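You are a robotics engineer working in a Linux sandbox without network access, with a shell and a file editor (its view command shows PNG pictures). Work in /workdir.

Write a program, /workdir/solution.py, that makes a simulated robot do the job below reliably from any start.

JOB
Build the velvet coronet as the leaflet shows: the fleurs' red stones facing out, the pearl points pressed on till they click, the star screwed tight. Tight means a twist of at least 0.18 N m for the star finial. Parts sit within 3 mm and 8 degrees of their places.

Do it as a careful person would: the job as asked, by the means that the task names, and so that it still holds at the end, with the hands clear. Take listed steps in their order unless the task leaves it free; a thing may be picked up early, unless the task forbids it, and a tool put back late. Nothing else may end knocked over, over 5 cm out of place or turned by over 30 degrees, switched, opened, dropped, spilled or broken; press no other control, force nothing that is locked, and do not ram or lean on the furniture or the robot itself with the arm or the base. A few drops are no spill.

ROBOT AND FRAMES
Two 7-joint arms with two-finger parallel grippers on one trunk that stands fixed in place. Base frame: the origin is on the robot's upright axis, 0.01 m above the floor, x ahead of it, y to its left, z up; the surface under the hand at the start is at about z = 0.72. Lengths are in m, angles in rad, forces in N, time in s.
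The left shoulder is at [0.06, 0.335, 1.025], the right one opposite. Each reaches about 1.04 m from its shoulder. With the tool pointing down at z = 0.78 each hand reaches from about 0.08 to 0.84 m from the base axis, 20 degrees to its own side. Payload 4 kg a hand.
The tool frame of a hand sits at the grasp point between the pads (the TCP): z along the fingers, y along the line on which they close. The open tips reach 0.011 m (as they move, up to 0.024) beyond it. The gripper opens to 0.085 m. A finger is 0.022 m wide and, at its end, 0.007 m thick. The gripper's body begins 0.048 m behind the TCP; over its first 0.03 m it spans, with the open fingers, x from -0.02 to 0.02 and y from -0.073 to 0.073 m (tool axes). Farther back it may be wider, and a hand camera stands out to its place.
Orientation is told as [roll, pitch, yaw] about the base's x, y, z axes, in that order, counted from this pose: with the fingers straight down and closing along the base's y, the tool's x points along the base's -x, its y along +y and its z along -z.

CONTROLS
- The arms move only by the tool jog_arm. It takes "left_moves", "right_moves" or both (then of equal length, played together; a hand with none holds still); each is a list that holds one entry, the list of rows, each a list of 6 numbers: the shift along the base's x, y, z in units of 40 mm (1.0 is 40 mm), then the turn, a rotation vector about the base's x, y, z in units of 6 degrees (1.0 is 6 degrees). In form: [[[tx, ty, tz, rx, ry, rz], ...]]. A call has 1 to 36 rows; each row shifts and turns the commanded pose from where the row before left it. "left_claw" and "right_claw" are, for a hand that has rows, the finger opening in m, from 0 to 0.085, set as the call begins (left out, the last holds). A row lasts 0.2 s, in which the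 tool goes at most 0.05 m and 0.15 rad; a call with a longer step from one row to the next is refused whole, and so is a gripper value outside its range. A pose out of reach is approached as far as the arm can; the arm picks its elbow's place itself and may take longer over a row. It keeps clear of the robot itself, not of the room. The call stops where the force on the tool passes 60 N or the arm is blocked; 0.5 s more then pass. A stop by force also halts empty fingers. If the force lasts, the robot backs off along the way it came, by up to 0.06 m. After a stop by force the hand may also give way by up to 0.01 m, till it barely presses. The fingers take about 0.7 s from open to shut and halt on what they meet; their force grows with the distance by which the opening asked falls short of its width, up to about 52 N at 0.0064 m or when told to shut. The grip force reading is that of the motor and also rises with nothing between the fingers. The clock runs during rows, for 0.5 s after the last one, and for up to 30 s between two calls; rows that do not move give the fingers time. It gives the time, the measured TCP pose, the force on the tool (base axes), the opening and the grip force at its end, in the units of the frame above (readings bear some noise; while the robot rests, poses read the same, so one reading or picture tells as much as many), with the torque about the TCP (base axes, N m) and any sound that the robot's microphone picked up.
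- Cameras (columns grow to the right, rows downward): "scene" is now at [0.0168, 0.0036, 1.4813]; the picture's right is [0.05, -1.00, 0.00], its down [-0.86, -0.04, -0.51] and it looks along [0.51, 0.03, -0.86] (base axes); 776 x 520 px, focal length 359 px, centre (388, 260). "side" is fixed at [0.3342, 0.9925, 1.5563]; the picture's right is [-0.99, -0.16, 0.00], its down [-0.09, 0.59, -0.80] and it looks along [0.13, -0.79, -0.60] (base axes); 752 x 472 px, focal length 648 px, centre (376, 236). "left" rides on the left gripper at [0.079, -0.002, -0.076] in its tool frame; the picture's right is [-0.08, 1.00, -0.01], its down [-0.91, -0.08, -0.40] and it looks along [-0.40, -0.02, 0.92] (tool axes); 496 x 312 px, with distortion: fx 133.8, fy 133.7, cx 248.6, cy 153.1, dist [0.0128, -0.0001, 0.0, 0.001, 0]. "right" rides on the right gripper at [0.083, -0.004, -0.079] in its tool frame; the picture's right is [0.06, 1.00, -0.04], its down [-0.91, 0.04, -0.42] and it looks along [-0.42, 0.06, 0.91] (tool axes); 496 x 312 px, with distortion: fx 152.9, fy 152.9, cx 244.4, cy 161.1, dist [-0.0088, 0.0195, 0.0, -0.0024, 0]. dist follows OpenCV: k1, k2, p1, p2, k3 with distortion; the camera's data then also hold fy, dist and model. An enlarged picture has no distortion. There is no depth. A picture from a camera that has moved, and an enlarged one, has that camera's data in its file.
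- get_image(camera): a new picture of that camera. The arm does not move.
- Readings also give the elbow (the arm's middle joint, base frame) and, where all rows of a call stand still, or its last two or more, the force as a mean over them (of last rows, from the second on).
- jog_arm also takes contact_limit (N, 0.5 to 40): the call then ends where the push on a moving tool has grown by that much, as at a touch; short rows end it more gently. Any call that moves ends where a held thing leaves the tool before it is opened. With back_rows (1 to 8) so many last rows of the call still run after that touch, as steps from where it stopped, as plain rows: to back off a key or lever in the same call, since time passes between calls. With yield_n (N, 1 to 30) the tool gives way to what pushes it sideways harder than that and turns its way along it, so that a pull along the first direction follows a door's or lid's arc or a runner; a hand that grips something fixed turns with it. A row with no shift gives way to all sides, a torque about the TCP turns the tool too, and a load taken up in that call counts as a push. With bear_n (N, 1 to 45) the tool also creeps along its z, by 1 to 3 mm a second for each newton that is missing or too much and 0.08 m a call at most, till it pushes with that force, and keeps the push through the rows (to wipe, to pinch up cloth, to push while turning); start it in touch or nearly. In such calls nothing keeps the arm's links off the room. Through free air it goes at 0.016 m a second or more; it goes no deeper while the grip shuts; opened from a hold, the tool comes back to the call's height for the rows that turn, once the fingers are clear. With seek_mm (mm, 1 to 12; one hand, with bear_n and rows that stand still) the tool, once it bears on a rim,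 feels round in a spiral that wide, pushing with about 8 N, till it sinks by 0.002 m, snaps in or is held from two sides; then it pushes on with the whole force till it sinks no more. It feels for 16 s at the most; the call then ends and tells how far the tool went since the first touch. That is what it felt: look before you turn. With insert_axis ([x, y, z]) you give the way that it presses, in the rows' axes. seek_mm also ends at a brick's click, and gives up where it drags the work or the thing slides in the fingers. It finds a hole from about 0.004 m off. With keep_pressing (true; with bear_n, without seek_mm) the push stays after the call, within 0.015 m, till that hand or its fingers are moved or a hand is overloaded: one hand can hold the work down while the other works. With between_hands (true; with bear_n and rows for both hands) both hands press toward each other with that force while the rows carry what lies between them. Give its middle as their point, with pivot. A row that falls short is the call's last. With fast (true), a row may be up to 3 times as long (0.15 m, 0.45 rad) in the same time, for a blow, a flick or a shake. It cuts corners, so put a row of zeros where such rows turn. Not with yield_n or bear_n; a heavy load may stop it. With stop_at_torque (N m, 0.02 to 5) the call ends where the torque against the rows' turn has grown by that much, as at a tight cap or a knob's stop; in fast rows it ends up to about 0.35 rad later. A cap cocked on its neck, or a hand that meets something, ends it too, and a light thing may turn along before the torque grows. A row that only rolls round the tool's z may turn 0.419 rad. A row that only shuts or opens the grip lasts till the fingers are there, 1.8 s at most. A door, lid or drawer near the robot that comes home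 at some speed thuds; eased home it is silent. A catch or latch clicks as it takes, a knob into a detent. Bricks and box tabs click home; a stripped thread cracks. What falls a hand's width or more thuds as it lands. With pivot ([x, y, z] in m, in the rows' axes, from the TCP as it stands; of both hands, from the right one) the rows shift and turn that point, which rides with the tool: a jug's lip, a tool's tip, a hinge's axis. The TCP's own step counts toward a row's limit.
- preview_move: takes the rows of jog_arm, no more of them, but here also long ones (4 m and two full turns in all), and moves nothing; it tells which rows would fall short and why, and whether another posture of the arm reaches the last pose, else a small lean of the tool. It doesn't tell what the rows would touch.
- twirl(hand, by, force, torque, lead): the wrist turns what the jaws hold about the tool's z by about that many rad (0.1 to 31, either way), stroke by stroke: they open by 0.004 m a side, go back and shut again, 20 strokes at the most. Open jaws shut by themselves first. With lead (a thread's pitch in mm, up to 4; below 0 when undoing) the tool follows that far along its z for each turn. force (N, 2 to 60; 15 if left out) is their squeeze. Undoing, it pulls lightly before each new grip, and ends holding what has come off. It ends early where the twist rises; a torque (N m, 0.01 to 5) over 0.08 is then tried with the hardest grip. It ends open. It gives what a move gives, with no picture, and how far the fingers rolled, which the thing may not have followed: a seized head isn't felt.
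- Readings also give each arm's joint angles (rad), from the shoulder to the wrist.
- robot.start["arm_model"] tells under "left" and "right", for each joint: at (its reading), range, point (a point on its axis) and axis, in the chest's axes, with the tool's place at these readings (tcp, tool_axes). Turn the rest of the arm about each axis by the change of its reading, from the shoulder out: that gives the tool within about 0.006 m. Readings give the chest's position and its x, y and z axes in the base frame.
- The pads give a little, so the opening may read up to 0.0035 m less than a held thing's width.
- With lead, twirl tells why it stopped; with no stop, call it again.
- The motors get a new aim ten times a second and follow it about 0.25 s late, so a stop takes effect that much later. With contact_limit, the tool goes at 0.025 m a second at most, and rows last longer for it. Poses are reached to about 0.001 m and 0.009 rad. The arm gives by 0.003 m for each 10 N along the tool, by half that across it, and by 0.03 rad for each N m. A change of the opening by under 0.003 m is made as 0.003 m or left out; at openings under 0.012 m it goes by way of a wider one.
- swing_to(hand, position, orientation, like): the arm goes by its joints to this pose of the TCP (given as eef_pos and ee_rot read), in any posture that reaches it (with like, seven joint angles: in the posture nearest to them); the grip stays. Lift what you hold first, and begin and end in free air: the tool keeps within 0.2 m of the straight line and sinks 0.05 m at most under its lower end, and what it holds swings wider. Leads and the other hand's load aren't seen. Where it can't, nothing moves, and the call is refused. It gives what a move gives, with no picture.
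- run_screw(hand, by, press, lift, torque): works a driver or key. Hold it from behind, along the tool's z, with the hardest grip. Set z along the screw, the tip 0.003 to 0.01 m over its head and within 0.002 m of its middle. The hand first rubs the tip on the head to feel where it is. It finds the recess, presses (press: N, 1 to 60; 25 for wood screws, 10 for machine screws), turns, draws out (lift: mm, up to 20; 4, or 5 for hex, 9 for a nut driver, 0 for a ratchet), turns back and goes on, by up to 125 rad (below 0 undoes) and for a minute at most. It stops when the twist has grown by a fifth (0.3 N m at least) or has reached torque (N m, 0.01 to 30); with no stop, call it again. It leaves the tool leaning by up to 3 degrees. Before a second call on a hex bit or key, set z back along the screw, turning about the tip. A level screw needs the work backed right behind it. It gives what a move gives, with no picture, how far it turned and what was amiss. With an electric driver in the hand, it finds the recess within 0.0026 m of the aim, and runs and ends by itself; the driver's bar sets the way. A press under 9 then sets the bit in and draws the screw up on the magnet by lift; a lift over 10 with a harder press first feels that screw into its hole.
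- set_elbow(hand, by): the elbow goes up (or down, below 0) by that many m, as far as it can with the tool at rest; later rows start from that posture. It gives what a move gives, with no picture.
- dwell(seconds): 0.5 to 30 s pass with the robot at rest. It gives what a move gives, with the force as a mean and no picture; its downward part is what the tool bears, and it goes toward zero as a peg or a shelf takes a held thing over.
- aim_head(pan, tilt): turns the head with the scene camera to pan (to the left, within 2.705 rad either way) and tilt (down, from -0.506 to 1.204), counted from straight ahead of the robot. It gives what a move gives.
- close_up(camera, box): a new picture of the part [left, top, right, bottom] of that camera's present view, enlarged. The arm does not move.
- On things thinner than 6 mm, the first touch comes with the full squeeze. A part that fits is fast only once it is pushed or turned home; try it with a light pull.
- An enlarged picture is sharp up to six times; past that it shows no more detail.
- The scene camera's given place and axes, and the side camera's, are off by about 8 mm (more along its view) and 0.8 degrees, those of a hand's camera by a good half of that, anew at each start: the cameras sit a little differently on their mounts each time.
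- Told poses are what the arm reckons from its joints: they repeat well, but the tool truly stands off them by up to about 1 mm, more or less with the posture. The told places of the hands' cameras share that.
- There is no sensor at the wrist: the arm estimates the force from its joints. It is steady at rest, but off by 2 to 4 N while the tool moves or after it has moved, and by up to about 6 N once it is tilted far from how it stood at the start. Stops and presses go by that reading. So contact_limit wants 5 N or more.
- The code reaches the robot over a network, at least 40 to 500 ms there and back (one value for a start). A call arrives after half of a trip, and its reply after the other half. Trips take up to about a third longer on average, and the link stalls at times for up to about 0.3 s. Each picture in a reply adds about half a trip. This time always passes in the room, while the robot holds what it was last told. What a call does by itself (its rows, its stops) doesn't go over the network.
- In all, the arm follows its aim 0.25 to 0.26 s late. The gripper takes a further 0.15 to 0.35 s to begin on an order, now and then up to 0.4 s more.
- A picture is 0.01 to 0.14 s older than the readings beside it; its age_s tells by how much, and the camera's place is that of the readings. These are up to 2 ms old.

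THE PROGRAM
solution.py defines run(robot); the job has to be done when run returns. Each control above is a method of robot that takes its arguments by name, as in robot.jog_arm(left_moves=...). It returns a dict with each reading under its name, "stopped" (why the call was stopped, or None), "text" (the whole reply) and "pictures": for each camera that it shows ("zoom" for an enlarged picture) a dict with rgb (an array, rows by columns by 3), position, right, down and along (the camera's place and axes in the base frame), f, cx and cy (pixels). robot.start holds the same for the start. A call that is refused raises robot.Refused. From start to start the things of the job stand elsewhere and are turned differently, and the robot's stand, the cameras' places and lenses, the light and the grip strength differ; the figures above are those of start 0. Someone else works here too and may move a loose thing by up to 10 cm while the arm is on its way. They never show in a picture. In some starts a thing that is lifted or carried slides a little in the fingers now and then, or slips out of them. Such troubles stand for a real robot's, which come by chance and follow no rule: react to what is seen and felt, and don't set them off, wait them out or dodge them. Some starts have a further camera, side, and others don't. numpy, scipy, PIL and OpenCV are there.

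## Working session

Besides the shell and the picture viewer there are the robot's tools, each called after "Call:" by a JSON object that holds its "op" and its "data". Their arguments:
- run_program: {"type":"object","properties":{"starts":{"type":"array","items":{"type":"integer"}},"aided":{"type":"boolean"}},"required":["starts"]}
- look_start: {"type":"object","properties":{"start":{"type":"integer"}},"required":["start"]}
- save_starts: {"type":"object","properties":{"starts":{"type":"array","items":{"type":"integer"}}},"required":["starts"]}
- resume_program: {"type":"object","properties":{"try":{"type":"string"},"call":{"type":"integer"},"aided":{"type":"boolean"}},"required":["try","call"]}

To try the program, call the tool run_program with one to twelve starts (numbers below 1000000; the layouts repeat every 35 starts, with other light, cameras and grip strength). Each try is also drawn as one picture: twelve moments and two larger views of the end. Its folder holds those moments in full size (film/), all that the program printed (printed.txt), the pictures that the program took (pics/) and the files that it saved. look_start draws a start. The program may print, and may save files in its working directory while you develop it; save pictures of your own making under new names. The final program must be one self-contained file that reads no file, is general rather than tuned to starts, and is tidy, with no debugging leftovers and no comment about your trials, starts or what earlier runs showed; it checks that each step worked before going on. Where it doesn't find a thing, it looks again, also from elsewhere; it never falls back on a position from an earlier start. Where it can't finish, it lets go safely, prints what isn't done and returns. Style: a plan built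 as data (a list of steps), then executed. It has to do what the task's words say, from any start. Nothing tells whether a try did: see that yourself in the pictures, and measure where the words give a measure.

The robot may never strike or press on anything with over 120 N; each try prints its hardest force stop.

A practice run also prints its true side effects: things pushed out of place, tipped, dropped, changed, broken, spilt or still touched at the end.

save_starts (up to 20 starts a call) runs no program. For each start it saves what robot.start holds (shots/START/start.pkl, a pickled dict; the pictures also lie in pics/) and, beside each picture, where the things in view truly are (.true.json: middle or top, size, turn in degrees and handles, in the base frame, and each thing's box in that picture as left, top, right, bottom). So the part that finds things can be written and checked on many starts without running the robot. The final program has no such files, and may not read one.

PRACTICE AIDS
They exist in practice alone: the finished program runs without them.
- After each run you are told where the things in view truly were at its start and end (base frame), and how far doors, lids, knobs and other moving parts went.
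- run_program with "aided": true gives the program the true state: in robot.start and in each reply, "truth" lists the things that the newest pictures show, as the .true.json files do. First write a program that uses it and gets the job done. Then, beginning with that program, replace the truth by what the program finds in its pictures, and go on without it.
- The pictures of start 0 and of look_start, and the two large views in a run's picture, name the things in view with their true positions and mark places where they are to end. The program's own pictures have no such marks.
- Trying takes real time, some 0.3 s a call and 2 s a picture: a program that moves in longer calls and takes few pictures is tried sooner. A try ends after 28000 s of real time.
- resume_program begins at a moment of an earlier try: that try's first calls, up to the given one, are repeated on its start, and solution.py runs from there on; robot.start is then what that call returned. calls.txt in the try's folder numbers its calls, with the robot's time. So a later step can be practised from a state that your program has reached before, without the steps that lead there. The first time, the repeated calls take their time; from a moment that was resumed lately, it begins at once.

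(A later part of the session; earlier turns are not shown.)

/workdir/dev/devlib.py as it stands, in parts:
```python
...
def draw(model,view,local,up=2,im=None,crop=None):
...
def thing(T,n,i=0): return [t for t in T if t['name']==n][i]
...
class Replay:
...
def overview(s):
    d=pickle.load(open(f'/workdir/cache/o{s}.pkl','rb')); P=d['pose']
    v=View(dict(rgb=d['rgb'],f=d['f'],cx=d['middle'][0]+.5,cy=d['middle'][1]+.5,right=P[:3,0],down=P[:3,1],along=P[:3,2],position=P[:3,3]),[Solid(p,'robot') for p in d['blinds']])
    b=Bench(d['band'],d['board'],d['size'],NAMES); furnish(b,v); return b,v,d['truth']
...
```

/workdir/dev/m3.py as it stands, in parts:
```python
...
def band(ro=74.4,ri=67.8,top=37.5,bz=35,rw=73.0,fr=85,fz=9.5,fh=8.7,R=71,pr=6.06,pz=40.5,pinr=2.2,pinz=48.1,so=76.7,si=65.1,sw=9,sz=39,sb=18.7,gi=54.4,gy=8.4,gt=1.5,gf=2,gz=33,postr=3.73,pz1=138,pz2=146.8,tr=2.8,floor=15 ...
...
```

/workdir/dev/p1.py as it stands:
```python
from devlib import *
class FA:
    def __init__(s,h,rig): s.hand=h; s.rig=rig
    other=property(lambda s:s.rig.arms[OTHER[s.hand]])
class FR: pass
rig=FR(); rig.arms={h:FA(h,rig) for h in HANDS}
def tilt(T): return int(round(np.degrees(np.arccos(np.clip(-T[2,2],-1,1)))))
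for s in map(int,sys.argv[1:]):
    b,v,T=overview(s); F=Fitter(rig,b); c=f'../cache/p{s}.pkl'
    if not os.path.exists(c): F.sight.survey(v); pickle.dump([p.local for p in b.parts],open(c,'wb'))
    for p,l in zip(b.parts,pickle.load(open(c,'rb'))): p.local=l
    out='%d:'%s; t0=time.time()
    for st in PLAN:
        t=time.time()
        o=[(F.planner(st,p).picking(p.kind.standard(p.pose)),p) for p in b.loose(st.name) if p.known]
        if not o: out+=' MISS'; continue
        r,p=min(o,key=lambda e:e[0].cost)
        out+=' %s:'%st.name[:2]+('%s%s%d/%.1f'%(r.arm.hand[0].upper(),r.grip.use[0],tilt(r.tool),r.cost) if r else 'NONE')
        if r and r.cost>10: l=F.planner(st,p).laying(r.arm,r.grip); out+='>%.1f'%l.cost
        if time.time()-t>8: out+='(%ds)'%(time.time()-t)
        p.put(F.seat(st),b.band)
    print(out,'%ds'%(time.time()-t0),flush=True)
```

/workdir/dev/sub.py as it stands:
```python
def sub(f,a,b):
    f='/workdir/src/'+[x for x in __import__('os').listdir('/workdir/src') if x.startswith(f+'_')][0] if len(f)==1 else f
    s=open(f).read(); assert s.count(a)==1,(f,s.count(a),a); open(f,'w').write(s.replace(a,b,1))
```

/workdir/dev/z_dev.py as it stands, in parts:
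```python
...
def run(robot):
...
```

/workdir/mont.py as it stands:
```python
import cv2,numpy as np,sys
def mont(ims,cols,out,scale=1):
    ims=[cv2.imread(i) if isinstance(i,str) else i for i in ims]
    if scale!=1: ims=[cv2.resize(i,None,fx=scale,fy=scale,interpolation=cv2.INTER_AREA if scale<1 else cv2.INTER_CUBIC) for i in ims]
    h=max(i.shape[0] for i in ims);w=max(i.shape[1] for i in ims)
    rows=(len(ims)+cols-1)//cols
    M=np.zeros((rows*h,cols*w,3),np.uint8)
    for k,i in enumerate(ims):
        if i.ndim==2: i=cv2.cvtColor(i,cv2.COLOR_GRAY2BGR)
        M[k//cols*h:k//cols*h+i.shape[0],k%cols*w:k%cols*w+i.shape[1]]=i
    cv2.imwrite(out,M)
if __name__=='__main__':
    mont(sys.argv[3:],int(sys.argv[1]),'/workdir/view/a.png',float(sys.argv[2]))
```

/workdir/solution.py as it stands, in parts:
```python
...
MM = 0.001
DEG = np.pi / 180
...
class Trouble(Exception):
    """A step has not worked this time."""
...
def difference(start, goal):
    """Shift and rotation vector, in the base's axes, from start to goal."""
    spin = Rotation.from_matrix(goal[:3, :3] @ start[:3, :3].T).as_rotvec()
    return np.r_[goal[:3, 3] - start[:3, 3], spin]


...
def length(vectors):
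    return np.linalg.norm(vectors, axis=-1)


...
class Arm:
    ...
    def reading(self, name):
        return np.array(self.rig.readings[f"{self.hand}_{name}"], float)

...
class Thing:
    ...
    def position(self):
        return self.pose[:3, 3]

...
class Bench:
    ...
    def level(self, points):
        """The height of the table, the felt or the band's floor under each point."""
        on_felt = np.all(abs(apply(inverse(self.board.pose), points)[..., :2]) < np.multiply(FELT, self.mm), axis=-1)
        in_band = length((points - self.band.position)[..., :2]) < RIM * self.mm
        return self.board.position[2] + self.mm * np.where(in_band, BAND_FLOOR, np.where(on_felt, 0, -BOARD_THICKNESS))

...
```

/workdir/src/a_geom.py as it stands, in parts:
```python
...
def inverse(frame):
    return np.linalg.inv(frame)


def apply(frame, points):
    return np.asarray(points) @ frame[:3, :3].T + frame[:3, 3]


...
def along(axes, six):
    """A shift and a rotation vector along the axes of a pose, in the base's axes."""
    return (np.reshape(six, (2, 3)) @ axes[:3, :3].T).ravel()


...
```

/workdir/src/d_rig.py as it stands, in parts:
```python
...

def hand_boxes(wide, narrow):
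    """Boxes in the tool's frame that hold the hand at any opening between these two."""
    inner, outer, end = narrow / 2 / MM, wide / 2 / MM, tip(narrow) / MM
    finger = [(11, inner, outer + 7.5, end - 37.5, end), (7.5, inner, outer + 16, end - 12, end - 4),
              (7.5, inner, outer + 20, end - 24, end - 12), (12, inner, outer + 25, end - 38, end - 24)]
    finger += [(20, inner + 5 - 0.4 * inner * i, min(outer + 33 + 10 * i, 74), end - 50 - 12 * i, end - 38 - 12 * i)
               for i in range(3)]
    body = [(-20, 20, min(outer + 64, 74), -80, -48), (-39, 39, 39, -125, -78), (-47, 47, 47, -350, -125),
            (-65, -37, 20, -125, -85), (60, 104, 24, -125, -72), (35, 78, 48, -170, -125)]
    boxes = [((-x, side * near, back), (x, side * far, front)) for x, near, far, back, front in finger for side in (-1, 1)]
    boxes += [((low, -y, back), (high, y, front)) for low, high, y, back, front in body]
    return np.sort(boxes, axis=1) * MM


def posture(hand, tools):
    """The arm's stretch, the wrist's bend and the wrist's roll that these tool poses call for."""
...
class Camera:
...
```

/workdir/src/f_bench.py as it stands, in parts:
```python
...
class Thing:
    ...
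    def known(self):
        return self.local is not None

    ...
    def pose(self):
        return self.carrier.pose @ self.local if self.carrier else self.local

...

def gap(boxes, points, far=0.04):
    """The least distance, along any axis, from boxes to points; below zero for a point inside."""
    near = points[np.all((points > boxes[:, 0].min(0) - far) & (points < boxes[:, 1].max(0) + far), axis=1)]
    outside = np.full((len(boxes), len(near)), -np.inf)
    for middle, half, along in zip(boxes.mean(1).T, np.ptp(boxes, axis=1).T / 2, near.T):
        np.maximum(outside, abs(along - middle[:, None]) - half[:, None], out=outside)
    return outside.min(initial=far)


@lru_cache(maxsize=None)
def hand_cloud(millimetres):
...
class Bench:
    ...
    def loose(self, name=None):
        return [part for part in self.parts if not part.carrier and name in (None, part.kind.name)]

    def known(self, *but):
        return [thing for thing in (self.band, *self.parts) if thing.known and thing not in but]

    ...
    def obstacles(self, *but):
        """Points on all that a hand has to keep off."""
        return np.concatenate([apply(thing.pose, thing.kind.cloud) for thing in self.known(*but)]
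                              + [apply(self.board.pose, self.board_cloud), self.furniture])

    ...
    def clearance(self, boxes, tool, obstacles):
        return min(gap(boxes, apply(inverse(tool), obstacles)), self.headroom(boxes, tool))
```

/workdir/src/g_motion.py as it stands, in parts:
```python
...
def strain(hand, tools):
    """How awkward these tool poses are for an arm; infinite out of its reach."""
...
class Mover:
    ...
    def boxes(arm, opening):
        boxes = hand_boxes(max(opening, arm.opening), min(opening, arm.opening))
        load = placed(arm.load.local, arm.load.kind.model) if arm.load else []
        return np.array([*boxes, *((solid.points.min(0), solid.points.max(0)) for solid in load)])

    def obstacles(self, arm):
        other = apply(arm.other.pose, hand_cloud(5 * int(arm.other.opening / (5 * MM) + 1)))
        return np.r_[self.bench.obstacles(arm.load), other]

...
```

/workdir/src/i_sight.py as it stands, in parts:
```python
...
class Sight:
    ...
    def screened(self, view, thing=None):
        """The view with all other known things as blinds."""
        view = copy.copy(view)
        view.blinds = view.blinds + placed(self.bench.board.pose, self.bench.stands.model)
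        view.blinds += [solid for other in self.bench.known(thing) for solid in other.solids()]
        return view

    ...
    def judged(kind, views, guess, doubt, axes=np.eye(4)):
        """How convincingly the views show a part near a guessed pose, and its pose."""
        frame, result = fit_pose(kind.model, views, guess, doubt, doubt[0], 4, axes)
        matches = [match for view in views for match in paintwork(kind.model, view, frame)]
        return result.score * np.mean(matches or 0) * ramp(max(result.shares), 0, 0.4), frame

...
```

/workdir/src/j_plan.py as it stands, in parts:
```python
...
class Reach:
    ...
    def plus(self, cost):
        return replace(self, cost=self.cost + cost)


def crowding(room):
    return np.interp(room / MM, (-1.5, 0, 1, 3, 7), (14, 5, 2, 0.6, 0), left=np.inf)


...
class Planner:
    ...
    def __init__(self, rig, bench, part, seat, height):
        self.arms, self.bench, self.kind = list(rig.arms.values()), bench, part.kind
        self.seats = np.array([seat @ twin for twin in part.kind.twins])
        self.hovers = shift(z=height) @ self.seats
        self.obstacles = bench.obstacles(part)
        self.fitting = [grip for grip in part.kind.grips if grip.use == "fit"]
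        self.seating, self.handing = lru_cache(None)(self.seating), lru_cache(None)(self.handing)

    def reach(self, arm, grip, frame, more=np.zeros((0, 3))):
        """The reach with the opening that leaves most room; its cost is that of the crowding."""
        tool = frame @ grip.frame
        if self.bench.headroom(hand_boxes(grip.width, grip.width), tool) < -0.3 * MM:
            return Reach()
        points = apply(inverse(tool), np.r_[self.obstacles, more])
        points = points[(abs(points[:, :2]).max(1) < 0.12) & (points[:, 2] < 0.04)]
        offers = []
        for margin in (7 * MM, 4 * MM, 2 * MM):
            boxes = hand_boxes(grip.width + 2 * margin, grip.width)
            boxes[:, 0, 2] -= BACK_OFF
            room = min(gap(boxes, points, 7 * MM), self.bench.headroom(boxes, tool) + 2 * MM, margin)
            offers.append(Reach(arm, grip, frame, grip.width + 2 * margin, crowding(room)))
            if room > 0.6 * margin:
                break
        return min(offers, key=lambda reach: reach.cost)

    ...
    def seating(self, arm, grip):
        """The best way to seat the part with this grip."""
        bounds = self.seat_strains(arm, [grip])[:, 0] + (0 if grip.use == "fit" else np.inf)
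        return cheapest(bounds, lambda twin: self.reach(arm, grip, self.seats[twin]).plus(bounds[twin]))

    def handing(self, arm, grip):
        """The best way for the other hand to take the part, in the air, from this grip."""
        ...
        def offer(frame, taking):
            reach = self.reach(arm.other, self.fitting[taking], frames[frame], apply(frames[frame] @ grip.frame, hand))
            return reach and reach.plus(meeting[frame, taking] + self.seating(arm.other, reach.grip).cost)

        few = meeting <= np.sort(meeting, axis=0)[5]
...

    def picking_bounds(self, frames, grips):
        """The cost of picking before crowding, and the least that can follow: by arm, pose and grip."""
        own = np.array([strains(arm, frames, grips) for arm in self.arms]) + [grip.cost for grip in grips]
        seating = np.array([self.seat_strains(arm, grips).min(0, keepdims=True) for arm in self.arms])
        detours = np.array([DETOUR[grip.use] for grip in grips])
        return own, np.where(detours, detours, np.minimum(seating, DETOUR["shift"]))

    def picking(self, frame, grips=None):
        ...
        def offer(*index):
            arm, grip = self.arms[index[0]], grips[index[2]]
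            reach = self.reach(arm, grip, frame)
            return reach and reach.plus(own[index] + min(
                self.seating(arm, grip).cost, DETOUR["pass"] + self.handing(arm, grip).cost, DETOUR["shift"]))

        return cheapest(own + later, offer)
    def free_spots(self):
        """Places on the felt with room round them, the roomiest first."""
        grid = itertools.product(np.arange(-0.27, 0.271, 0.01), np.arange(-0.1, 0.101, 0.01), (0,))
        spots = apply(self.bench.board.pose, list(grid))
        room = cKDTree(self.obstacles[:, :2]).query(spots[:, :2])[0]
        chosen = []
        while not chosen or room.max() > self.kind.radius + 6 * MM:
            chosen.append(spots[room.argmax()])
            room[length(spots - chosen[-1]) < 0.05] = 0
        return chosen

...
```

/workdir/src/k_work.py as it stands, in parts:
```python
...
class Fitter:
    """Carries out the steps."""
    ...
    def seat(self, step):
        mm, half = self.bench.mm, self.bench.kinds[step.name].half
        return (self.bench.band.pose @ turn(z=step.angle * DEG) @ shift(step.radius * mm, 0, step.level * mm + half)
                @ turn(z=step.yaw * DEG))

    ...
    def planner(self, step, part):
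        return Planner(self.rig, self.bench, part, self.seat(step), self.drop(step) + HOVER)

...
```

```bash
cd /workdir/dev; export OMP_NUM_THREADS=1; sed -i "s/^        p.put(F.seat(st),b.band)/        p.put(F.seat(st),b.band)\n        if os.environ.get('V'): print(out[-24:],flush=True)/" p1.py; V=1 timeout -s INT 90 python3 -m cProfile -s cumtime p1.py 0 2>&1 | grep -v '^ *File\|^    [a-z ^~]' | head -40 | cut -c1-130
```

```text
0: fl:Rf29/2.1
 fl:Rf29/2.1 fl:Lf30/2.1
 fl:Lf30/2.1 fl:Rf30/2.1
 fl:Rf30/2.1 fl:Lf30/2.1

   Ordered by: cumulative time

   ncalls  tottime  percall  cumtime  percall filename:lineno(function)
   421/11    0.272    0.001   84.137    7.649 j_plan.py:33(cheapest)
    10914    0.245    0.000   65.519    0.006 j_plan.py:100(offer)
    11772    4.290    0.000   64.907    0.006 j_plan.py:59(reach)
    40410   16.599    0.000   27.714    0.001 f_bench.py:38(gap)
   485407   24.748    0.000   24.748    0.000 {method 'reduce' of 'numpy.ufunc' objects}
    53262    0.121    0.000   17.163    0.000 {method 'max' of 'numpy.ndarray' objects}
    53469    0.053    0.000   17.043    0.000 _methods.py:41(_amax)
   144077   12.713    0.000   12.765    0.000 a_geom.py:57(apply)
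    52182    1.289    0.000   11.575    0.000 f_bench.py:107(headroom)
    52182    1.550    0.000    8.880    0.000 f_bench.py:96(level)
    93043    0.296    0.000    6.313    0.000 fromnumeric.py:2589(all)
    93499    0.496    0.000    6.021    0.000 fromnumeric.py:89(_wrapreduction_any_all)
    52182    0.799    0.000    5.405    0.000 f_bench.py:93(on_felt)
   196156    4.487    0.000    4.487    0.000 {built-in method builtins.abs}
45589/45588    1.419    0.000    3.730    0.000 d_rig.py:19(hand_boxes)
    71030    0.161    0.000    3.386    0.000 a_geom.py:53(inverse)
    71031    1.638    0.000    3.208    0.000 _linalg.py:557(inv)
    82107    0.263    0.000    2.290    0.000 a_geom.py:77(length)
    24502    1.846    0.000    2.060    0.000 _index_tricks_impl.py:344(__getitem__)
    82107    1.111    0.000    2.009    0.000 _linalg.py:2623(norm)
    45617    0.139    0.000    1.856    0.000 fromnumeric.py:968(sort)
    40870    0.094    0.000    1.428    0.000 {method 'mean' of 'numpy.ndarray' objects}
    40880    0.575    0.000    1.334    0.000 _methods.py:117(_mean)
   113441    1.189    0.000    1.189    0.000 {built-in method numpy.asanyarray}
   133621    0.201    0.000    1.173    0.000 {method 'min' of 'numpy.ndarray' objects}
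    649/1    0.006    0.000    1.105    1.105 <frozen importlib._bootstrap>:1349(_find_and_load)
    647/1    0.005    0.000    1.105    1.105 <frozen importlib._bootstrap>:1304(_find_and_load_unlocked)
    620/1    0.004    0.000    1.105    1.105 <frozen importlib._bootstrap>:911(_load_unlocked)
    507/1    0.002    0.000    1.105    1.105 <frozen importlib._bootstrap_external>:1017(exec_module)
   1529/3    0.003    0.000    1.105    0.368 <frozen importlib._bootstrap>:480(_call_with_frames_removed)
    49169    0.028    0.000    1.040    0.000 a_geom.py:44(turn)
    49220    0.110    0.000    1.014    0.000 a_geom.py:48(nudge)
```

```bash
cd /workdir/dev; python3 - <<'EOF'
from sub import sub
s=open('../src/f_bench.py').read()
a=s.index('def gap('); b=s.index('@lru_cache')
s=s[:a]+'''def near(boxes, frame, cloud, within):
    """The points of a cloud (rows of x, y and z) that may lie within a distance of the boxes, in the boxes' frame."""
    back = inverse(frame).astype(np.float32)
    cloud = back[:3, :3] @ cloud + back[:3, 3:]
    low, high = (boxes[:, 0].min(0) - within).tolist(), (boxes[:, 1].max(0) + within).tolist()
    return cloud.compress(np.all([(a < row) & (row < b) for a, row, b in zip(low, cloud, high)], axis=0), axis=1)


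def gap(boxes, cloud, most):
    """The least distance, along any axis, from boxes to a cloud; below zero for a point inside."""
    middles, halves = (np.float32(0.5 * (boxes[:, 1] + side * boxes[:, 0])).T[..., None] for side in (1, -1))
    return float((abs(cloud[:, None] - middles) - halves).max(0).min(initial=most))


def cloud_of(*points):
    return np.ascontiguousarray(np.concatenate(points).T, np.float32)


'''+s[b:]
open('../src/f_bench.py','w').write(s)
sub('f','''        return np.concatenate([apply(thing.pose, thing.kind.cloud) for thing in self.known(*but)]
                              + [apply(self.board.pose, self.board_cloud), self.furniture])''','''        return cloud_of(*(apply(thing.pose, thing.kind.cloud) for thing in self.known(*but)),
                        apply(self.board.pose, self.board_cloud), self.furniture)''')
sub('f','min(gap(boxes, apply(inverse(tool), obstacles)), self','min(gap(boxes, near(boxes, tool, obstacles, 0.04), 0.04), self')
sub('g','np.r_[self.bench.obstacles(arm.load), other]','np.c_[self.bench.obstacles(arm.load), cloud_of(other)]')
sub('d','def hand_boxes(','@lru_cache(maxsize=256)\ndef hand_boxes(')
sub('j','more=np.zeros((0, 3))','obstacles=None')
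sub('j','''        points = apply(inverse(tool), np.r_[self.obstacles, more])
        points = points[(abs(points[:, :2]).max(1) < 0.12) & (points[:, 2] < 0.04)]
''','''        points = near(swept_boxes(grip.width, 7 * MM), tool, self.obstacles if obstacles is None else obstacles, 7 * MM)
''')
sub('j','''            boxes = hand_boxes(grip.width + 2 * margin, grip.width)
            boxes[:, 0, 2] -= BACK_OFF
''','''            boxes = swept_boxes(grip.width, margin)
''')
sub('j','def crowding(','''def swept_boxes(width, margin):
    """The room that a hand needs to come at something so wide and shut on it."""
    return hand_boxes(width + 2 * margin, width) - [(0, 0, BACK_OFF), (0, 0, 0)]


def crowding(''')
sub('j','''        self.seating, self.handing = lru_cache(None)(self.seating), lru_cache(None)(self.handing)
''','''        self.costs = {}
''')
sub('j','''            reach = self.reach(arm.other, self.fitting[taking], frames[frame], apply(frames[frame] @ grip.frame, hand))
            return reach and reach.plus(meeting[frame, taking] + self.seating(arm.other, reach.grip).cost)
''','''            obstacles = np.c_[self.obstacles, cloud_of(apply(frames[frame] @ grip.frame, hand))]
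            reach = self.reach(arm.other, self.fitting[taking], frames[frame], obstacles)
            return reach and reach.plus(meeting[frame, taking] + self.onward(arm.other, reach.grip))
''')
sub('j','''    def picking_bounds(''','''    def onward(self, arm, grip):
        """About what it costs to get the part from this grip into its seat."""
        held = inverse(grip.frame)[:3]
        axes = held[:, 2 if self.kind.folds > 1 else slice(1, 3)]
        key = (arm, grip.use, *np.rint(5 * axes).flat, *np.rint(held[:, 3] / (4 * MM)) * (grip.use == "fit"))
        if grip.use != "shift" and key not in self.costs:
            self.costs[key] = min(self.seating(arm, grip).cost, DETOUR["pass"] + self.handing(arm, grip).cost)
        return min(self.costs.get(key, np.inf), DETOUR["shift"])

    def picking_bounds(''')
sub('j','''            return reach and reach.plus(own[index] + min(
                self.seating(arm, grip).cost, DETOUR["pass"] + self.handing(arm, grip).cost, DETOUR["shift"]))
''','''            return reach and reach.plus(own[index] + self.onward(arm, grip))
''')
sub('j','cKDTree(self.obstacles[:, :2])','cKDTree(self.obstacles[:2].T)')
EOF
cat > p2.py <<'EOF'
import sys; args=sys.argv[1:]; sys.argv=sys.argv[:1]
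from p1 import *
s=int(args[0]); b,v,T=overview(s); F=Fitter(rig,b)
for p,l in zip(b.parts,pickle.load(open(f'../cache/p{s}.pkl','rb'))): p.local=l
st=PLAN[0]; p=b.loose(st.name)[0]; P=F.planner(st,p); print(P.obstacles.shape)
a=rig.arms['right']
for g in p.kind.grips[:28:2]:
    t=p.pose@g.frame; t0=time.time(); r=P.reach(a,g,p.pose); t0=time.time()-t0
    print(tilt(t),np.round(posture('right',t),2),strain('right',t).round(2),r.cost,P.seating(a,g).cost,round(t0*1e3,1))
EOF
python3 p2.py 0
```

```text
(3, 25045)
45 [0.32 1.19 0.19] 2.11 0.0 1.899981183781466 3.5
30 [0.35 0.9  0.57] 1.36 0.0 1.0718967749285144 0.8
15 [0.39 0.72 1.13] 0.51 0.0 7.260683852661068 0.7
0 [0.44 0.75 1.74] 0.02 0.0 10.66409663607344 0.7
15 [0.5  0.96 2.15] 0.54 0.0 5.542779543986558 0.7
30 [0.56 1.23 2.36] 1.09 0.0 1.5821291186819342 0.6
45 [0.62 1.53 2.47] 1.86 0.0 2.9500810087929166 0.7
45 [ 0.62  1.53 -0.67] 1.58 inf 1.5709333797156788 1.6
30 [ 0.56  1.23 -0.78] 1.06 0.0 1.07217085772786 0.8
15 [ 0.5   0.96 -1.  ] 0.54 0.0 5.542779543986558 0.7
0 [ 0.44  0.75 -1.4 ] 0.02 0.0 10.66409663607344 0.7
15 [ 0.39  0.72 -2.01] 0.51 0.0 7.260683852661068 0.6
30 [ 0.35  0.9  -2.57] 2.56 0.0 1.0718967749285135 0.7
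45 [ 0.32  1.19 -2.95] inf 0.0 1.9659811433043737 0.7
```

```bash
cd /workdir/dev; export OMP_NUM_THREADS=1; timeout 400 python3 p1.py 0 1 2 >/tmp/a 2>&1 & timeout 400 python3 p1.py 6 8 12 >/tmp/b 2>&1; wait; cat /tmp/a /tmp/b
```

```text
0: fl:Rf29/2.1 fl:Lf30/2.1 fl:Rf30/2.1 fl:Lf30/2.1 pe:Lf1/0.0(11s) pe:Rf0/0.0(11s) pe:Rp3/4.6(10s) pe:Lp10/4.9 do:Lf0/0.5 si:Lf0/0.0 go:Lf0/0.0 co:Lf1/2.6 or:Lf2/0.1 st:Lp24/11.6>5.7 46s
1: fl:Rf28/2.1 fl:Lf30/2.1 fl:Rf30/2.2 fl:Lf31/2.2 pe:Rf0/0.1(9s) pe:Rp2/4.3(8s) pe:Lp12/4.9 pe:Rp10/6.2 do:Lf0/0.5 si:Lf0/0.0 go:Lf0/0.0 co:Rf2/2.4 or:Rf1/0.4 st:Rs8/12.9>5.5 28s
2: fl:Lf1/1.8 fl:Rf3/1.8 fl:Rf3/1.8 fl:Lf4/1.9 pe:Rf0/0.0(13s) pe:Rf43/5.1(16s) pe:Rp14/6.1(10s) pe:Rs1/10.9>4.9 do:Lf0/0.6 si:Lf0/0.0 go:Lf0/0.0 co:Lf3/1.9 or:Rf2/0.1 st:Ls54/13.2>inf 49s
6: fl:Rf14/2.9 fl:Lf30/2.1 fl:Rf31/2.1 fl:Rf15/2.4 pe:Rp2/5.8(16s) pe:Rp2/4.7(10s) pe:Rp4/5.0 pe:Rs16/13.5>6.0(11s) do:Lf15/1.5 si:Lf1/0.7 go:Lf1/0.4 co:Rf14/3.1 or:Rf14/1.2 st:Rs40/13.7>inf 44s
8: fl:Rf0/1.6 fl:Rf1/1.5 fl:Lf1/1.6 fl:Lf1/1.6 pe:Rp24/7.7 pe:Rs2/10.9>4.6 pe:Rs2/11.8>4.6 pe:Rs30/13.0>5.8 do:Rf0/0.6 si:Lf1/0.0 go:Lf0/0.0 co:Rf9/2.1 or:Rf1/0.1 st:Rp27/5.9 21s
12: fl:Rf29/2.3 fl:Rf29/2.7 fl:Lf15/5.0 fl:Lf31/2.9 pe:Lp2/4.5(9s) pe:Rp2/5.6(18s) pe:Rp2/4.9(10s) pe:Lp2/4.9 do:Lf1/1.3 si:Lf30/2.4 go:Rf45/3.9 co:Lf7/3.0 or:Rf15/1.7 st:Rs38/14.8>6.7 50s
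```

```bash
cd /workdir; cat > dev/z_trace.py <<'EOF'

TRACE=[]
def log(*a):
    r=globals().get('REC'); n=(r.i if 'i' in vars(r) else len(r.log)) if r else 0
    TRACE.append('[%d] '%n+' '.join('%.2f'%x if isinstance(x,(float,np.floating)) else '('+' '.join('%.1f'%v for v in x)+')' if isinstance(x,np.ndarray) else str(x) for x in a))
    if globals().get('ECHO'): print(TRACE[-1])
def spy(owner,name,after=None,before=None):
    f=owner[name] if isinstance(owner,dict) else getattr(owner,name)
    def g(*a,**k):
        b=before(*a,**k) if before else None
        r=f(*a,**k)
        if after: after(r,b,*a,**k)
        return r
    if isinstance(owner,dict): owner[name]=g
    else: setattr(owner,name,g)
TN={'fleur':'gold fleur','dome':'velvet dome','collar':'gold collar','orb':'blue orb','star':'star finial','band':'coronet band'}
def yaw_of(T): return float(np.degrees(np.arctan2(T[1,0],T[0,0])))
def tilt_of(T): return int(round(np.degrees(np.arccos(np.clip(T[2,2],-1,1)))))
U=np.array([1e3]*3+[1/DEG]*3)
def vs(p):
    if not p.known: return 'LOST'
    c=[t for t in (REC.truth or []) if t['name']==TN.get(p.kind.name,p.kind.name)]
    if not c: return 't%d'%tilt_of(p.pose)
    q=apply(p.pose,(p.kind.corners.min(0)+p.kind.corners.max(0))/2); t=min(c,key=lambda t:length(t['centre']-q))
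    return 'e(%.1f %.1f %.1f)'%tuple((q-t['centre'])*1e3)+' t%d/%d'%(tilt_of(p.pose),t['tilt'])
def brd(b,p): return apply(inverse(b.board.pose),p.position)*1e3 if p.known else ''
def merit(S,p,views): return S.judged(p.kind,[S.screened(v,p) for v in views],p.pose,np.multiply(IN_PLACE,.3))[0] if p.known else 0.
def low(b,p):
    c=apply(p.pose,p.kind.corners); return float((c[:,2]-b.level(c)).min()*1e3)
def rs(r): return '%s %s tilt%d w%.0f open%.0f cost %.1f'%(r.arm.hand,r.grip.use,180-tilt_of(r.tool),r.grip.width*1e3,r.opening*1e3,r.cost)
def intool(arm,a,b): return along(inverse(arm.pose),difference(a,b))*U
_ti=Trouble.__init__
def _t(s,*a): _ti(s,*a); log('TROUBLE',*a)
Trouble.__init__=_t
spy(globals(),'take_bearings',lambda r,_,*a:log('bearings k',r[0].size*100,vs(r[0].band),'edge',r[0].table_edge*1e3))
spy(Sight,'survey',lambda r,_,S,*a:log('survey',*[p.kind.name[:2]+':'+('%.0f,%.0f'%tuple(brd(S.bench,p)[:2]) if p.known else 'MISS') for p in S.bench.loose()]))
spy(Sight,'inspect',lambda r,_,S,p,views:log(' inspect',p.kind.name,brd(S.bench,p),merit(S,p,views),vs(p)))
spy(Sight,'confirm',lambda r,b,S,p,views:log(' confirm',difference(b,p.pose)*U,merit(S,p,views[-1:]),'low',low(S.bench,p),vs(p)),lambda S,p,v:p.pose)
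spy(Sight,'measure',lambda r,b,S,arm:log(' measure',intool(arm,b,arm.load.pose),merit(S,arm.load,[r]),vs(arm.load)),lambda S,arm:arm.load.pose)
spy(Sight,'take_aim',lambda r,b,S,arm:log(' aim',intool(arm,arm.pose@b[0],arm.load.pose),'band',(difference(b[1],S.bench.band.pose)*U)[[0,1,5]],vs(S.bench.band),'off',arm.offset*1e3),lambda S,arm:(arm.load.local,S.bench.band.pose))
spy(Sight,'sees_in_place',lambda r,_,S,p,views:log(' inplace',r,*(lambda m,f:(m,difference(p.pose,f)*U))(*S.judged(p.kind,[S.screened(v,p) for v in views],p.pose,IN_PLACE)),vs(p)))
spy(Fitter,'mount',None,lambda F,st:log('STEP',st,'clock',F.rig.readings['clock']))
spy(Fitter,'close_in',lambda r,_,F,re:log(' gripped',re.arm.opening*1e3,difference(re.tool,re.arm.pose)*U),lambda F,re:log(' close_in',rs(re)))
spy(Fitter,'hand_over',None,lambda F,re:log(' hand_over',apply(inverse(F.bench.board.pose),re.frame[:3,3])*1e3))
spy(Fitter,'lay_down',None,lambda F,re:log(' lay_down',rs(re),apply(inverse(F.bench.board.pose),re.frame[:3,3])*1e3))
spy(Fitter,'insert',lambda r,_,F,st,re:log(' inserted',difference(re.tool,re.arm.pose)*U,'F',re.arm.reading('force')),lambda F,st,re:log(' insert',rs(re)))
spy(Fitter,'twist',lambda r,_,F,arm,a,**k:k and log(' twist',a/DEG,r,'z',(arm.pose[2,3]-F.bench.band.position[2])*1e3,'yaw',yaw_of(arm.pose)-yaw_of(F.bench.band.pose),'T',float(arm.reading('ft_torque')[2]),'F',arm.reading('force'),'w',arm.opening*1e3))
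spy(Rig,'call',lambda r,_,rig,c,**k:(r.get('stopped') or r.get('heard') or 'out of reach' in r['text']) and log('  !',c,(r.get('stopped') or '')[:90],r.get('heard') or '',*[l[:110] for l in r['text'].split('\n') if 'reach' in l]))
EOF
cat > build.sh <<'EOF'
#!/bin/bash
cd /workdir
if [ "$1" = final ]; then cat src/[a-y]_*.py > solution.py; else cat src/[a-y]_*.py $1 dev/z_trace.py dev/z_dev.py > solution.py; fi
python3 -c "import solution" && wc -l solution.py
EOF
chmod +x build.sh; ./build.sh
```

```text
2128 solution.py
```

Call:
{"op": "run_program", "data": {"starts": [0,8], "aided": true}}

```text
start 0: the program ran to its end; ended at 138 s after 52 calls; force stops 0; side effects: coronet fleur is still touched; picture: runs/013_start0/film.png
truly, at the start (base frame, m): coronet band middle [0.476, 0.056, 0.803], turned -101.0 degrees; velvet dome middle [0.447, 0.278, 0.765], turned -101.0 degrees; silver arch middle [0.554, 0.257, 0.77], turned -101.0 degrees; gold arch middle [0.614, 0.245, 0.773], turned -101.0 degrees; gold fleur middle [0.348, -0.066, 0.759], turned 82.0 degrees; gold fleur middle [0.415, -0.08, 0.759], turned 79.0 degrees; gold fleur middle [0.481, -0.093, 0.759], turned 79.0 degrees; gold fleur middle [0.548, -0.106, 0.759], turned 79.0 degrees; gold collar middle [0.296, -0.234, 0.73], turned 133.0 degrees; blue orb middle [0.425, -0.205, 0.742], turned -101.0 degrees; pearl point middle [0.347, -0.111, 0.735], turned 94.0 degrees; pearl point middle [0.403, -0.137, 0.745], turned -101.0 degrees; pearl point middle [0.421, -0.256, 0.732], turned -102.0 degrees; pearl point middle [0.537, -0.163, 0.745], turned -101.0 degrees; star finial middle [0.47, -0.327, 0.726], turned -119.0 degrees; coronet board middle [0.476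, 0.056, 0.732], turned -101.0 degrees
truly, at the end (base frame, m): coronet band middle [0.476, 0.056, 0.803], turned -101.0 degrees; velvet dome middle [0.447, 0.278, 0.765], turned -101.0 degrees; silver arch middle [0.554, 0.257, 0.77], turned -101.0 degrees; gold arch middle [0.614, 0.245, 0.773], turned -101.0 degrees; gold fleur middle [0.348, -0.066, 0.759], turned 82.0 degrees; gold fleur middle [0.415, -0.08, 0.759], turned 79.0 degrees; gold fleur middle [0.481, -0.093, 0.759], turned 79.0 degrees; gold fleur middle [0.388, -0.426, 1.049], turned -120.0 degrees; gold collar middle [0.296, -0.234, 0.73], turned 133.0 degrees; blue orb middle [0.425, -0.205, 0.742], turned -101.0 degrees; pearl point middle [0.347, -0.111, 0.735], turned 94.0 degrees; pearl point middle [0.403, -0.137, 0.745], turned -101.0 degrees; pearl point middle [0.421, -0.256, 0.732], turned -102.0 degrees; pearl point middle [0.537, -0.163, 0.745], turned -101.0 degrees; star finial middle [0.47, -0.327, 0.726], turned -119.0 degrees
Not done: the fleur at 0 degrees (the fleur cannot be brought over its place)
real 140 wait 90 cpu 52 calls 52 pics 25

start 8: the program ran to its end; ended at 346 s after 196 calls; force stops 0; side effects: coronet fleur is still touched; picture: runs/013_start8/film.png
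truly, at the start (base frame, m): coronet band middle [0.479, 0.057, 0.808], turned -76.0 degrees; velvet dome middle [0.353, 0.253, 0.769], turned -76.0 degrees; silver arch middle [0.463, 0.281, 0.774], turned -76.0 degrees; gold arch middle [0.525, 0.297, 0.777], turned -76.0 degrees; gold fleur middle [0.406, -0.102, 0.762], turned 90.0 degrees; gold fleur middle [0.481, -0.098, 0.763], turned 104.0 degrees; gold fleur middle [0.55, -0.08, 0.763], turned 104.0 degrees; gold fleur middle [0.618, -0.063, 0.763], turned 104.0 degrees; gold collar middle [0.439, -0.218, 0.736], turned -32.0 degrees; blue orb middle [0.547, -0.212, 0.745], turned -76.0 degrees; pearl point middle [0.506, -0.284, 0.729], turned 29.0 degrees; pearl point middle [0.54, -0.252, 0.738], turned 27.0 degrees; pearl point middle [0.454, -0.297, 0.729], turned 178.0 degrees; pearl point middle [0.706, -0.254, 0.729], turned 106.0 degrees; star finial middle [0.595, -0.266, 0.728], turned 167.0 degrees; coronet board middle [0.479, 0.057, 0.734], turned -76.0 degrees
truly, at the end (base frame, m): coronet band middle [0.479, 0.058, 0.808], turned -76.0 degrees; velvet dome middle [0.353, 0.253, 0.769], turned -76.0 degrees; silver arch middle [0.463, 0.281, 0.774], turned -76.0 degrees; gold arch middle [0.525, 0.297, 0.777], turned -76.0 degrees; gold fleur middle [0.406, -0.102, 0.762], turned 90.0 degrees; gold fleur middle [0.378, 0.421, 1.046], turned 150.0 degrees; gold fleur middle [0.552, 0.077, 0.788], turned 12.0 degrees; gold fleur middle [0.498, -0.014, 0.788], turned -76.0 degrees; gold collar middle [0.439, -0.218, 0.736], turned -32.0 degrees; blue orb middle [0.547, -0.212, 0.745], turned -76.0 degrees; pearl point middle [0.506, -0.284, 0.729], turned 29.0 degrees; pearl point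 middle [0.54, -0.252, 0.738], turned 28.0 degrees; pearl point middle [0.454, -0.297, 0.729], turned 178.0 degrees; pearl point middle [0.706, -0.254, 0.729], turned 106.0 degrees; star finial middle [0.595, -0.266, 0.728], turned 167.0 degrees
Not done: the fleur at 180 degrees (the fleur cannot be made out in the fingers)
real 431 wait 317 cpu 116 calls 196 pics 100
```

```bash
cd /workdir; cat runs/013_start0/trace.txt; head -50 runs/013_start8/trace.txt; wc -l src/*
```

```text
[37] bearings k 100.07 e(0.8 0.7 0.6) t0/0 edge 394.01
[37] survey fl:147,-34 fl:147,102 fl:147,35 fl:147,-102 pe:317,3 pe:189,-95 pe:203,102 pe:203,-34 do:-213,-71 si:-213,38 go:-213,99 co:322,-121 or:267,1 st:378,69
[37] STEP the fleur at 0 degrees clock 73.70
[41]  inspect fleur (147.2 101.9 31.7) 0.51 e(1.2 0.8 0.6) t0/0
[43]  confirm (0.0 -0.0 -0.3 -0.6 -0.2 0.0) 0.17 low 1.61 e(1.3 0.8 0.3) t0/0
[43]  close_in right fit tilt30 w4 open18 cost 2.1
[46]  gripped 4.70 (0.3 -0.7 -0.7 0.2 -0.3 0.2)
[49]  measure (1.5 -0.4 -4.4 2.5 39.5 -0.7) 0.35 e(2.2 -1.4 2.6) t39/0
[51]  aim (1.6 -0.5 -4.9 2.3 40.6 -0.4) band (-0.0 0.1 0.0) e(0.8 0.8 0.6) t0/0 off (-0.3 0.3 0.8)
[51] TROUBLE the fleur cannot be brought over its place
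[51] STEP the fleur at 0 degrees clock 132.00
[51] TROUBLE the fleur cannot be brought over its place
[51] STEP the fleur at 0 degrees clock 132.00
[51] TROUBLE the fleur cannot be brought over its place
[51] STEP the fleur at 0 degrees clock 132.00
[51] TROUBLE the fleur cannot be brought over its place
[37] bearings k 104.12 e(-0.8 -0.0 1.0) t0/0 edge 374.63
[37] survey fl:139,-109 fl:153,-35 fl:153,108 fl:153,36 pe:335,-113 pe:339,-57 pe:316,-16 pe:358,145 do:-222,-74 si:-222,40 go:-222,103 co:258,-106 or:278,-0 st:338,28
[37] STEP the fleur at 0 degrees clock 75.20
[41]  inspect fleur (152.5 106.3 32.6) 0.52 e(0.2 0.3 -0.1) t0/0
[43]  confirm (0.1 0.1 -0.1 0.6 -0.3 -0.1) 0.34 low 1.59 e(0.3 0.4 -0.2) t1/0
[43]  close_in right fit tilt1 w5 open19 cost 1.6
[46]  gripped 4.80 (0.5 0.2 0.6 -0.0 0.0 -0.0)
[49]  measure (2.8 -0.4 -4.3 -0.2 -2.4 2.1) 0.48 e(-2.7 -1.5 3.9) t3/0
[51]  aim (2.7 -0.4 -4.2 -0.2 -2.4 2.1) band (0.1 0.0 -0.0) e(-0.6 0.0 0.8) t0/0 off (0.1 -0.2 0.2)
[53]  measure (-2.1 -0.6 2.0 0.6 0.9 1.9) 0.39 e(-0.3 -1.2 2.3) t1/3
[55]  aim (-2.1 -0.6 2.1 0.6 0.9 2.1) band (-0.0 0.0 -0.0) e(-0.6 0.1 0.8) t0/0 off (-0.1 -0.2 0.2)
[55]  insert right fit tilt2 w5 open9 cost 2.3
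[57]   ! jog_arm stopped in row 7 (right hand): the force on the tool changed by as much as was asked; the  
[58] TROUBLE the fleur at 0 degrees has not gone in
[58] STEP the fleur at 0 degrees clock 142.10
[60]  measure (1.8 0.4 -1.8 2.0 -0.7 -1.1) 0.38 e(-2.1 -2.2 4.0) t2/1
[62]  aim (1.5 0.4 -1.0 2.2 -1.0 -1.1) band (-0.2 0.8 0.1) e(0.2 -0.1 0.8) t0/0 off (0.1 -0.3 0.2)
[62]  insert right fit tilt4 w5 open9 cost 2.2
[64]   ! jog_arm stopped in row 4 (right hand): the force on the tool changed by as much as was asked; the  
[65] TROUBLE the fleur at 0 degrees has not gone in
[65] STEP the fleur at 0 degrees clock 150.10
[67]  measure (-4.1 0.7 2.2 5.5 -7.4 -4.2) 0.42 e(1.6 -0.5 0.8) t9/4
[69]  aim (-3.1 0.7 1.0 5.4 -7.7 -4.7) band (-0.0 0.2 0.1) e(0.2 0.1 0.8) t0/0 off (0.0 -0.6 0.2)
[71]  measure (0.6 -3.5 -0.3 4.0 5.0 0.1) 0.28 e(1.8 -4.1 2.8) t6/13
[73]  aim (1.0 -3.5 -0.8 4.0 4.7 0.4) band (0.0 0.0 0.0) e(0.2 0.1 0.8) t0/0 off (0.2 -0.4 0.3)
[75]  measure (2.4 1.7 -0.6 -1.3 5.8 3.3) 0.32 e(-1.1 -3.1 3.8) t7/13
[77]  aim (1.7 1.8 0.2 -1.5 3.8 3.3) band (-0.0 0.0 0.0) e(0.2 0.1 0.9) t0/0 off (-0.0 -0.2 0.2)
[79]  measure (-2.0 -0.1 0.3 3.3 -6.9 -0.2) 0.35 e(0.6 -3.1 2.4) t8/10
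[81]  aim (-2.2 -0.1 0.6 3.2 -6.7 -0.2) band (-0.0 -0.0 -0.0) e(0.2 0.1 0.9) t0/0 off (0.0 -0.3 0.2)
[83]  measure (0.4 1.2 1.8 -1.9 -10.2 -4.1) 0.29 e(-0.1 -1.0 0.7) t11/16
[85]  aim (0.6 1.3 1.5 -2.0 -10.0 -4.2) band (-0.0 -0.0 0.0) e(0.2 0.1 0.9) t0/0 off (0.2 -0.3 0.1)
[87]  measure (2.6 0.7 -4.1 -7.9 15.1 -0.0) 0.34 e(-1.2 -1.3 5.7) t17/22
[89]  aim (1.4 0.8 -2.2 -8.0 14.9 0.3) band (-0.0 0.0 0.0) e(0.2 0.2 0.9) t0/0 off (-0.1 -0.1 -0.0)
[91]  measure (-3.2 0.0 2.5 2.0 -7.1 0.1) 0.36 e(0.9 0.4 0.2) t7/5
[93]  aim (-3.2 -0.0 2.6 2.0 -7.8 0.1) band (0.1 -0.0 -0.0) e(0.3 0.1 0.8) t0/0 off (0.3 -0.3 0.1)
[95]  measure (1.7 -0.7 -0.5 -5.1 11.3 2.5) 0.28 e(0.3 -1.3 0.3) t12/13
[97]  aim (1.3 -0.6 0.1 -4.9 11.4 2.2) band (-0.0 -0.0 -0.0) e(0.2 0.1 0.8) t0/0 off (0.1 -0.2 0.0)
[99]  measure (1.2 0.3 -1.2 1.1 -1.0 0.4) 0.37 e(-1.3 -0.6 1.9) t1/0
[101]  aim (0.8 0.3 -0.6 0.9 -0.8 0.3) band (0.0 0.0 0.0) e(0.3 0.2 0.7) t0/0 off (0.1 -0.1 0.1)
[101]  insert right fit tilt1 w5 open9 cost 1.9
[103]  inserted (-0.1 0.3 1.3 -0.1 -0.0 0.2) F (-0.5 0.2 5.7)
[106]  inplace True 0.30 (0.5 0.8 -0.4 0.7 0.1 -0.1) e(-0.0 -0.5 -0.8) t0/0
[106] STEP the fleur at 90 degrees clock 200.90
[110]  inspect fleur (137.6 -109.2 31.5) 0.45 e(0.1 1.1 -0.2) t0/0
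[112]  confirm (-0.1 -0.3 -0.1 -1.7 0.3 -0.1) 0.27 low 0.45 e(0.0 0.8 -0.4) t2/0
[112]  close_in right fit tilt2 w5 open19 cost 1.5
[115]  gripped 4.80 (0.1 -0.2 -0.6 0.1 0.0 -0.2)
[116]   ! jog_arm stopped in row 4 (right hand): the held thing left the tool; the commanded pose is now the 
[116] TROUBLE the part has slipped out of the fingers
[116] STEP the fleur at 90 degrees clock 218.20
   93 src/a_geom.py
  397 src/b_vision.py
  158 src/c_models.py
  165 src/d_rig.py
  175 src/e_parts.py
  122 src/f_bench.py
  133 src/g_motion.py
  174 src/h_setup.py
  187 src/i_sight.py
  162 src/j_plan.py
  280 src/k_work.py
 2046 total
```

```bash
cd /workdir/dev; cat > rp.py <<'EOF'
"""replay helper: from rp import *; go(run, stop)"""
import devlib
from devlib import *
exec(open('/workdir/dev/z_trace.py').read(),vars(devlib))
from devlib import *
IMS=[]
def show(model,view,frame,label='',crop=300):
    im=draw(model,view,inverse(view.pose)@frame,crop=crop); cv2.putText(im,'%d %s'%(devlib.REC.i,label),(2,14),0,.45,(255,255,0)); IMS.append(im)
def go(run_,stop=None,echo=False,cols=4):
    r=Replay(run_,stop); devlib.REC=r; devlib.ECHO=echo
    try: devlib.run(r)
    except r.End: pass
    if IMS: mont(IMS,cols,'/workdir/view/a.png')
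EOF
cat > r1.py <<'EOF'
from rp import *
_l=Camera.look
def look(c,*a):
    v=_l(c,*a)
    for arm in c.rig.arms.values():
        if arm.load and not (c.arm and v.f<450): show(arm.load.kind.model,v,arm.pose@L[0],c.name,380)
    return v
Camera.look=look
L=[0]
spy(Arm,'take',lambda r,_,arm,*a:L.__setitem__(0,arm.load.local))
go('013_start0',51); go('013_start8',51)
EOF
python3 r1.py
```

```text
Not done: the fleur at 0 degrees (the fleur cannot be brought over its place)
```

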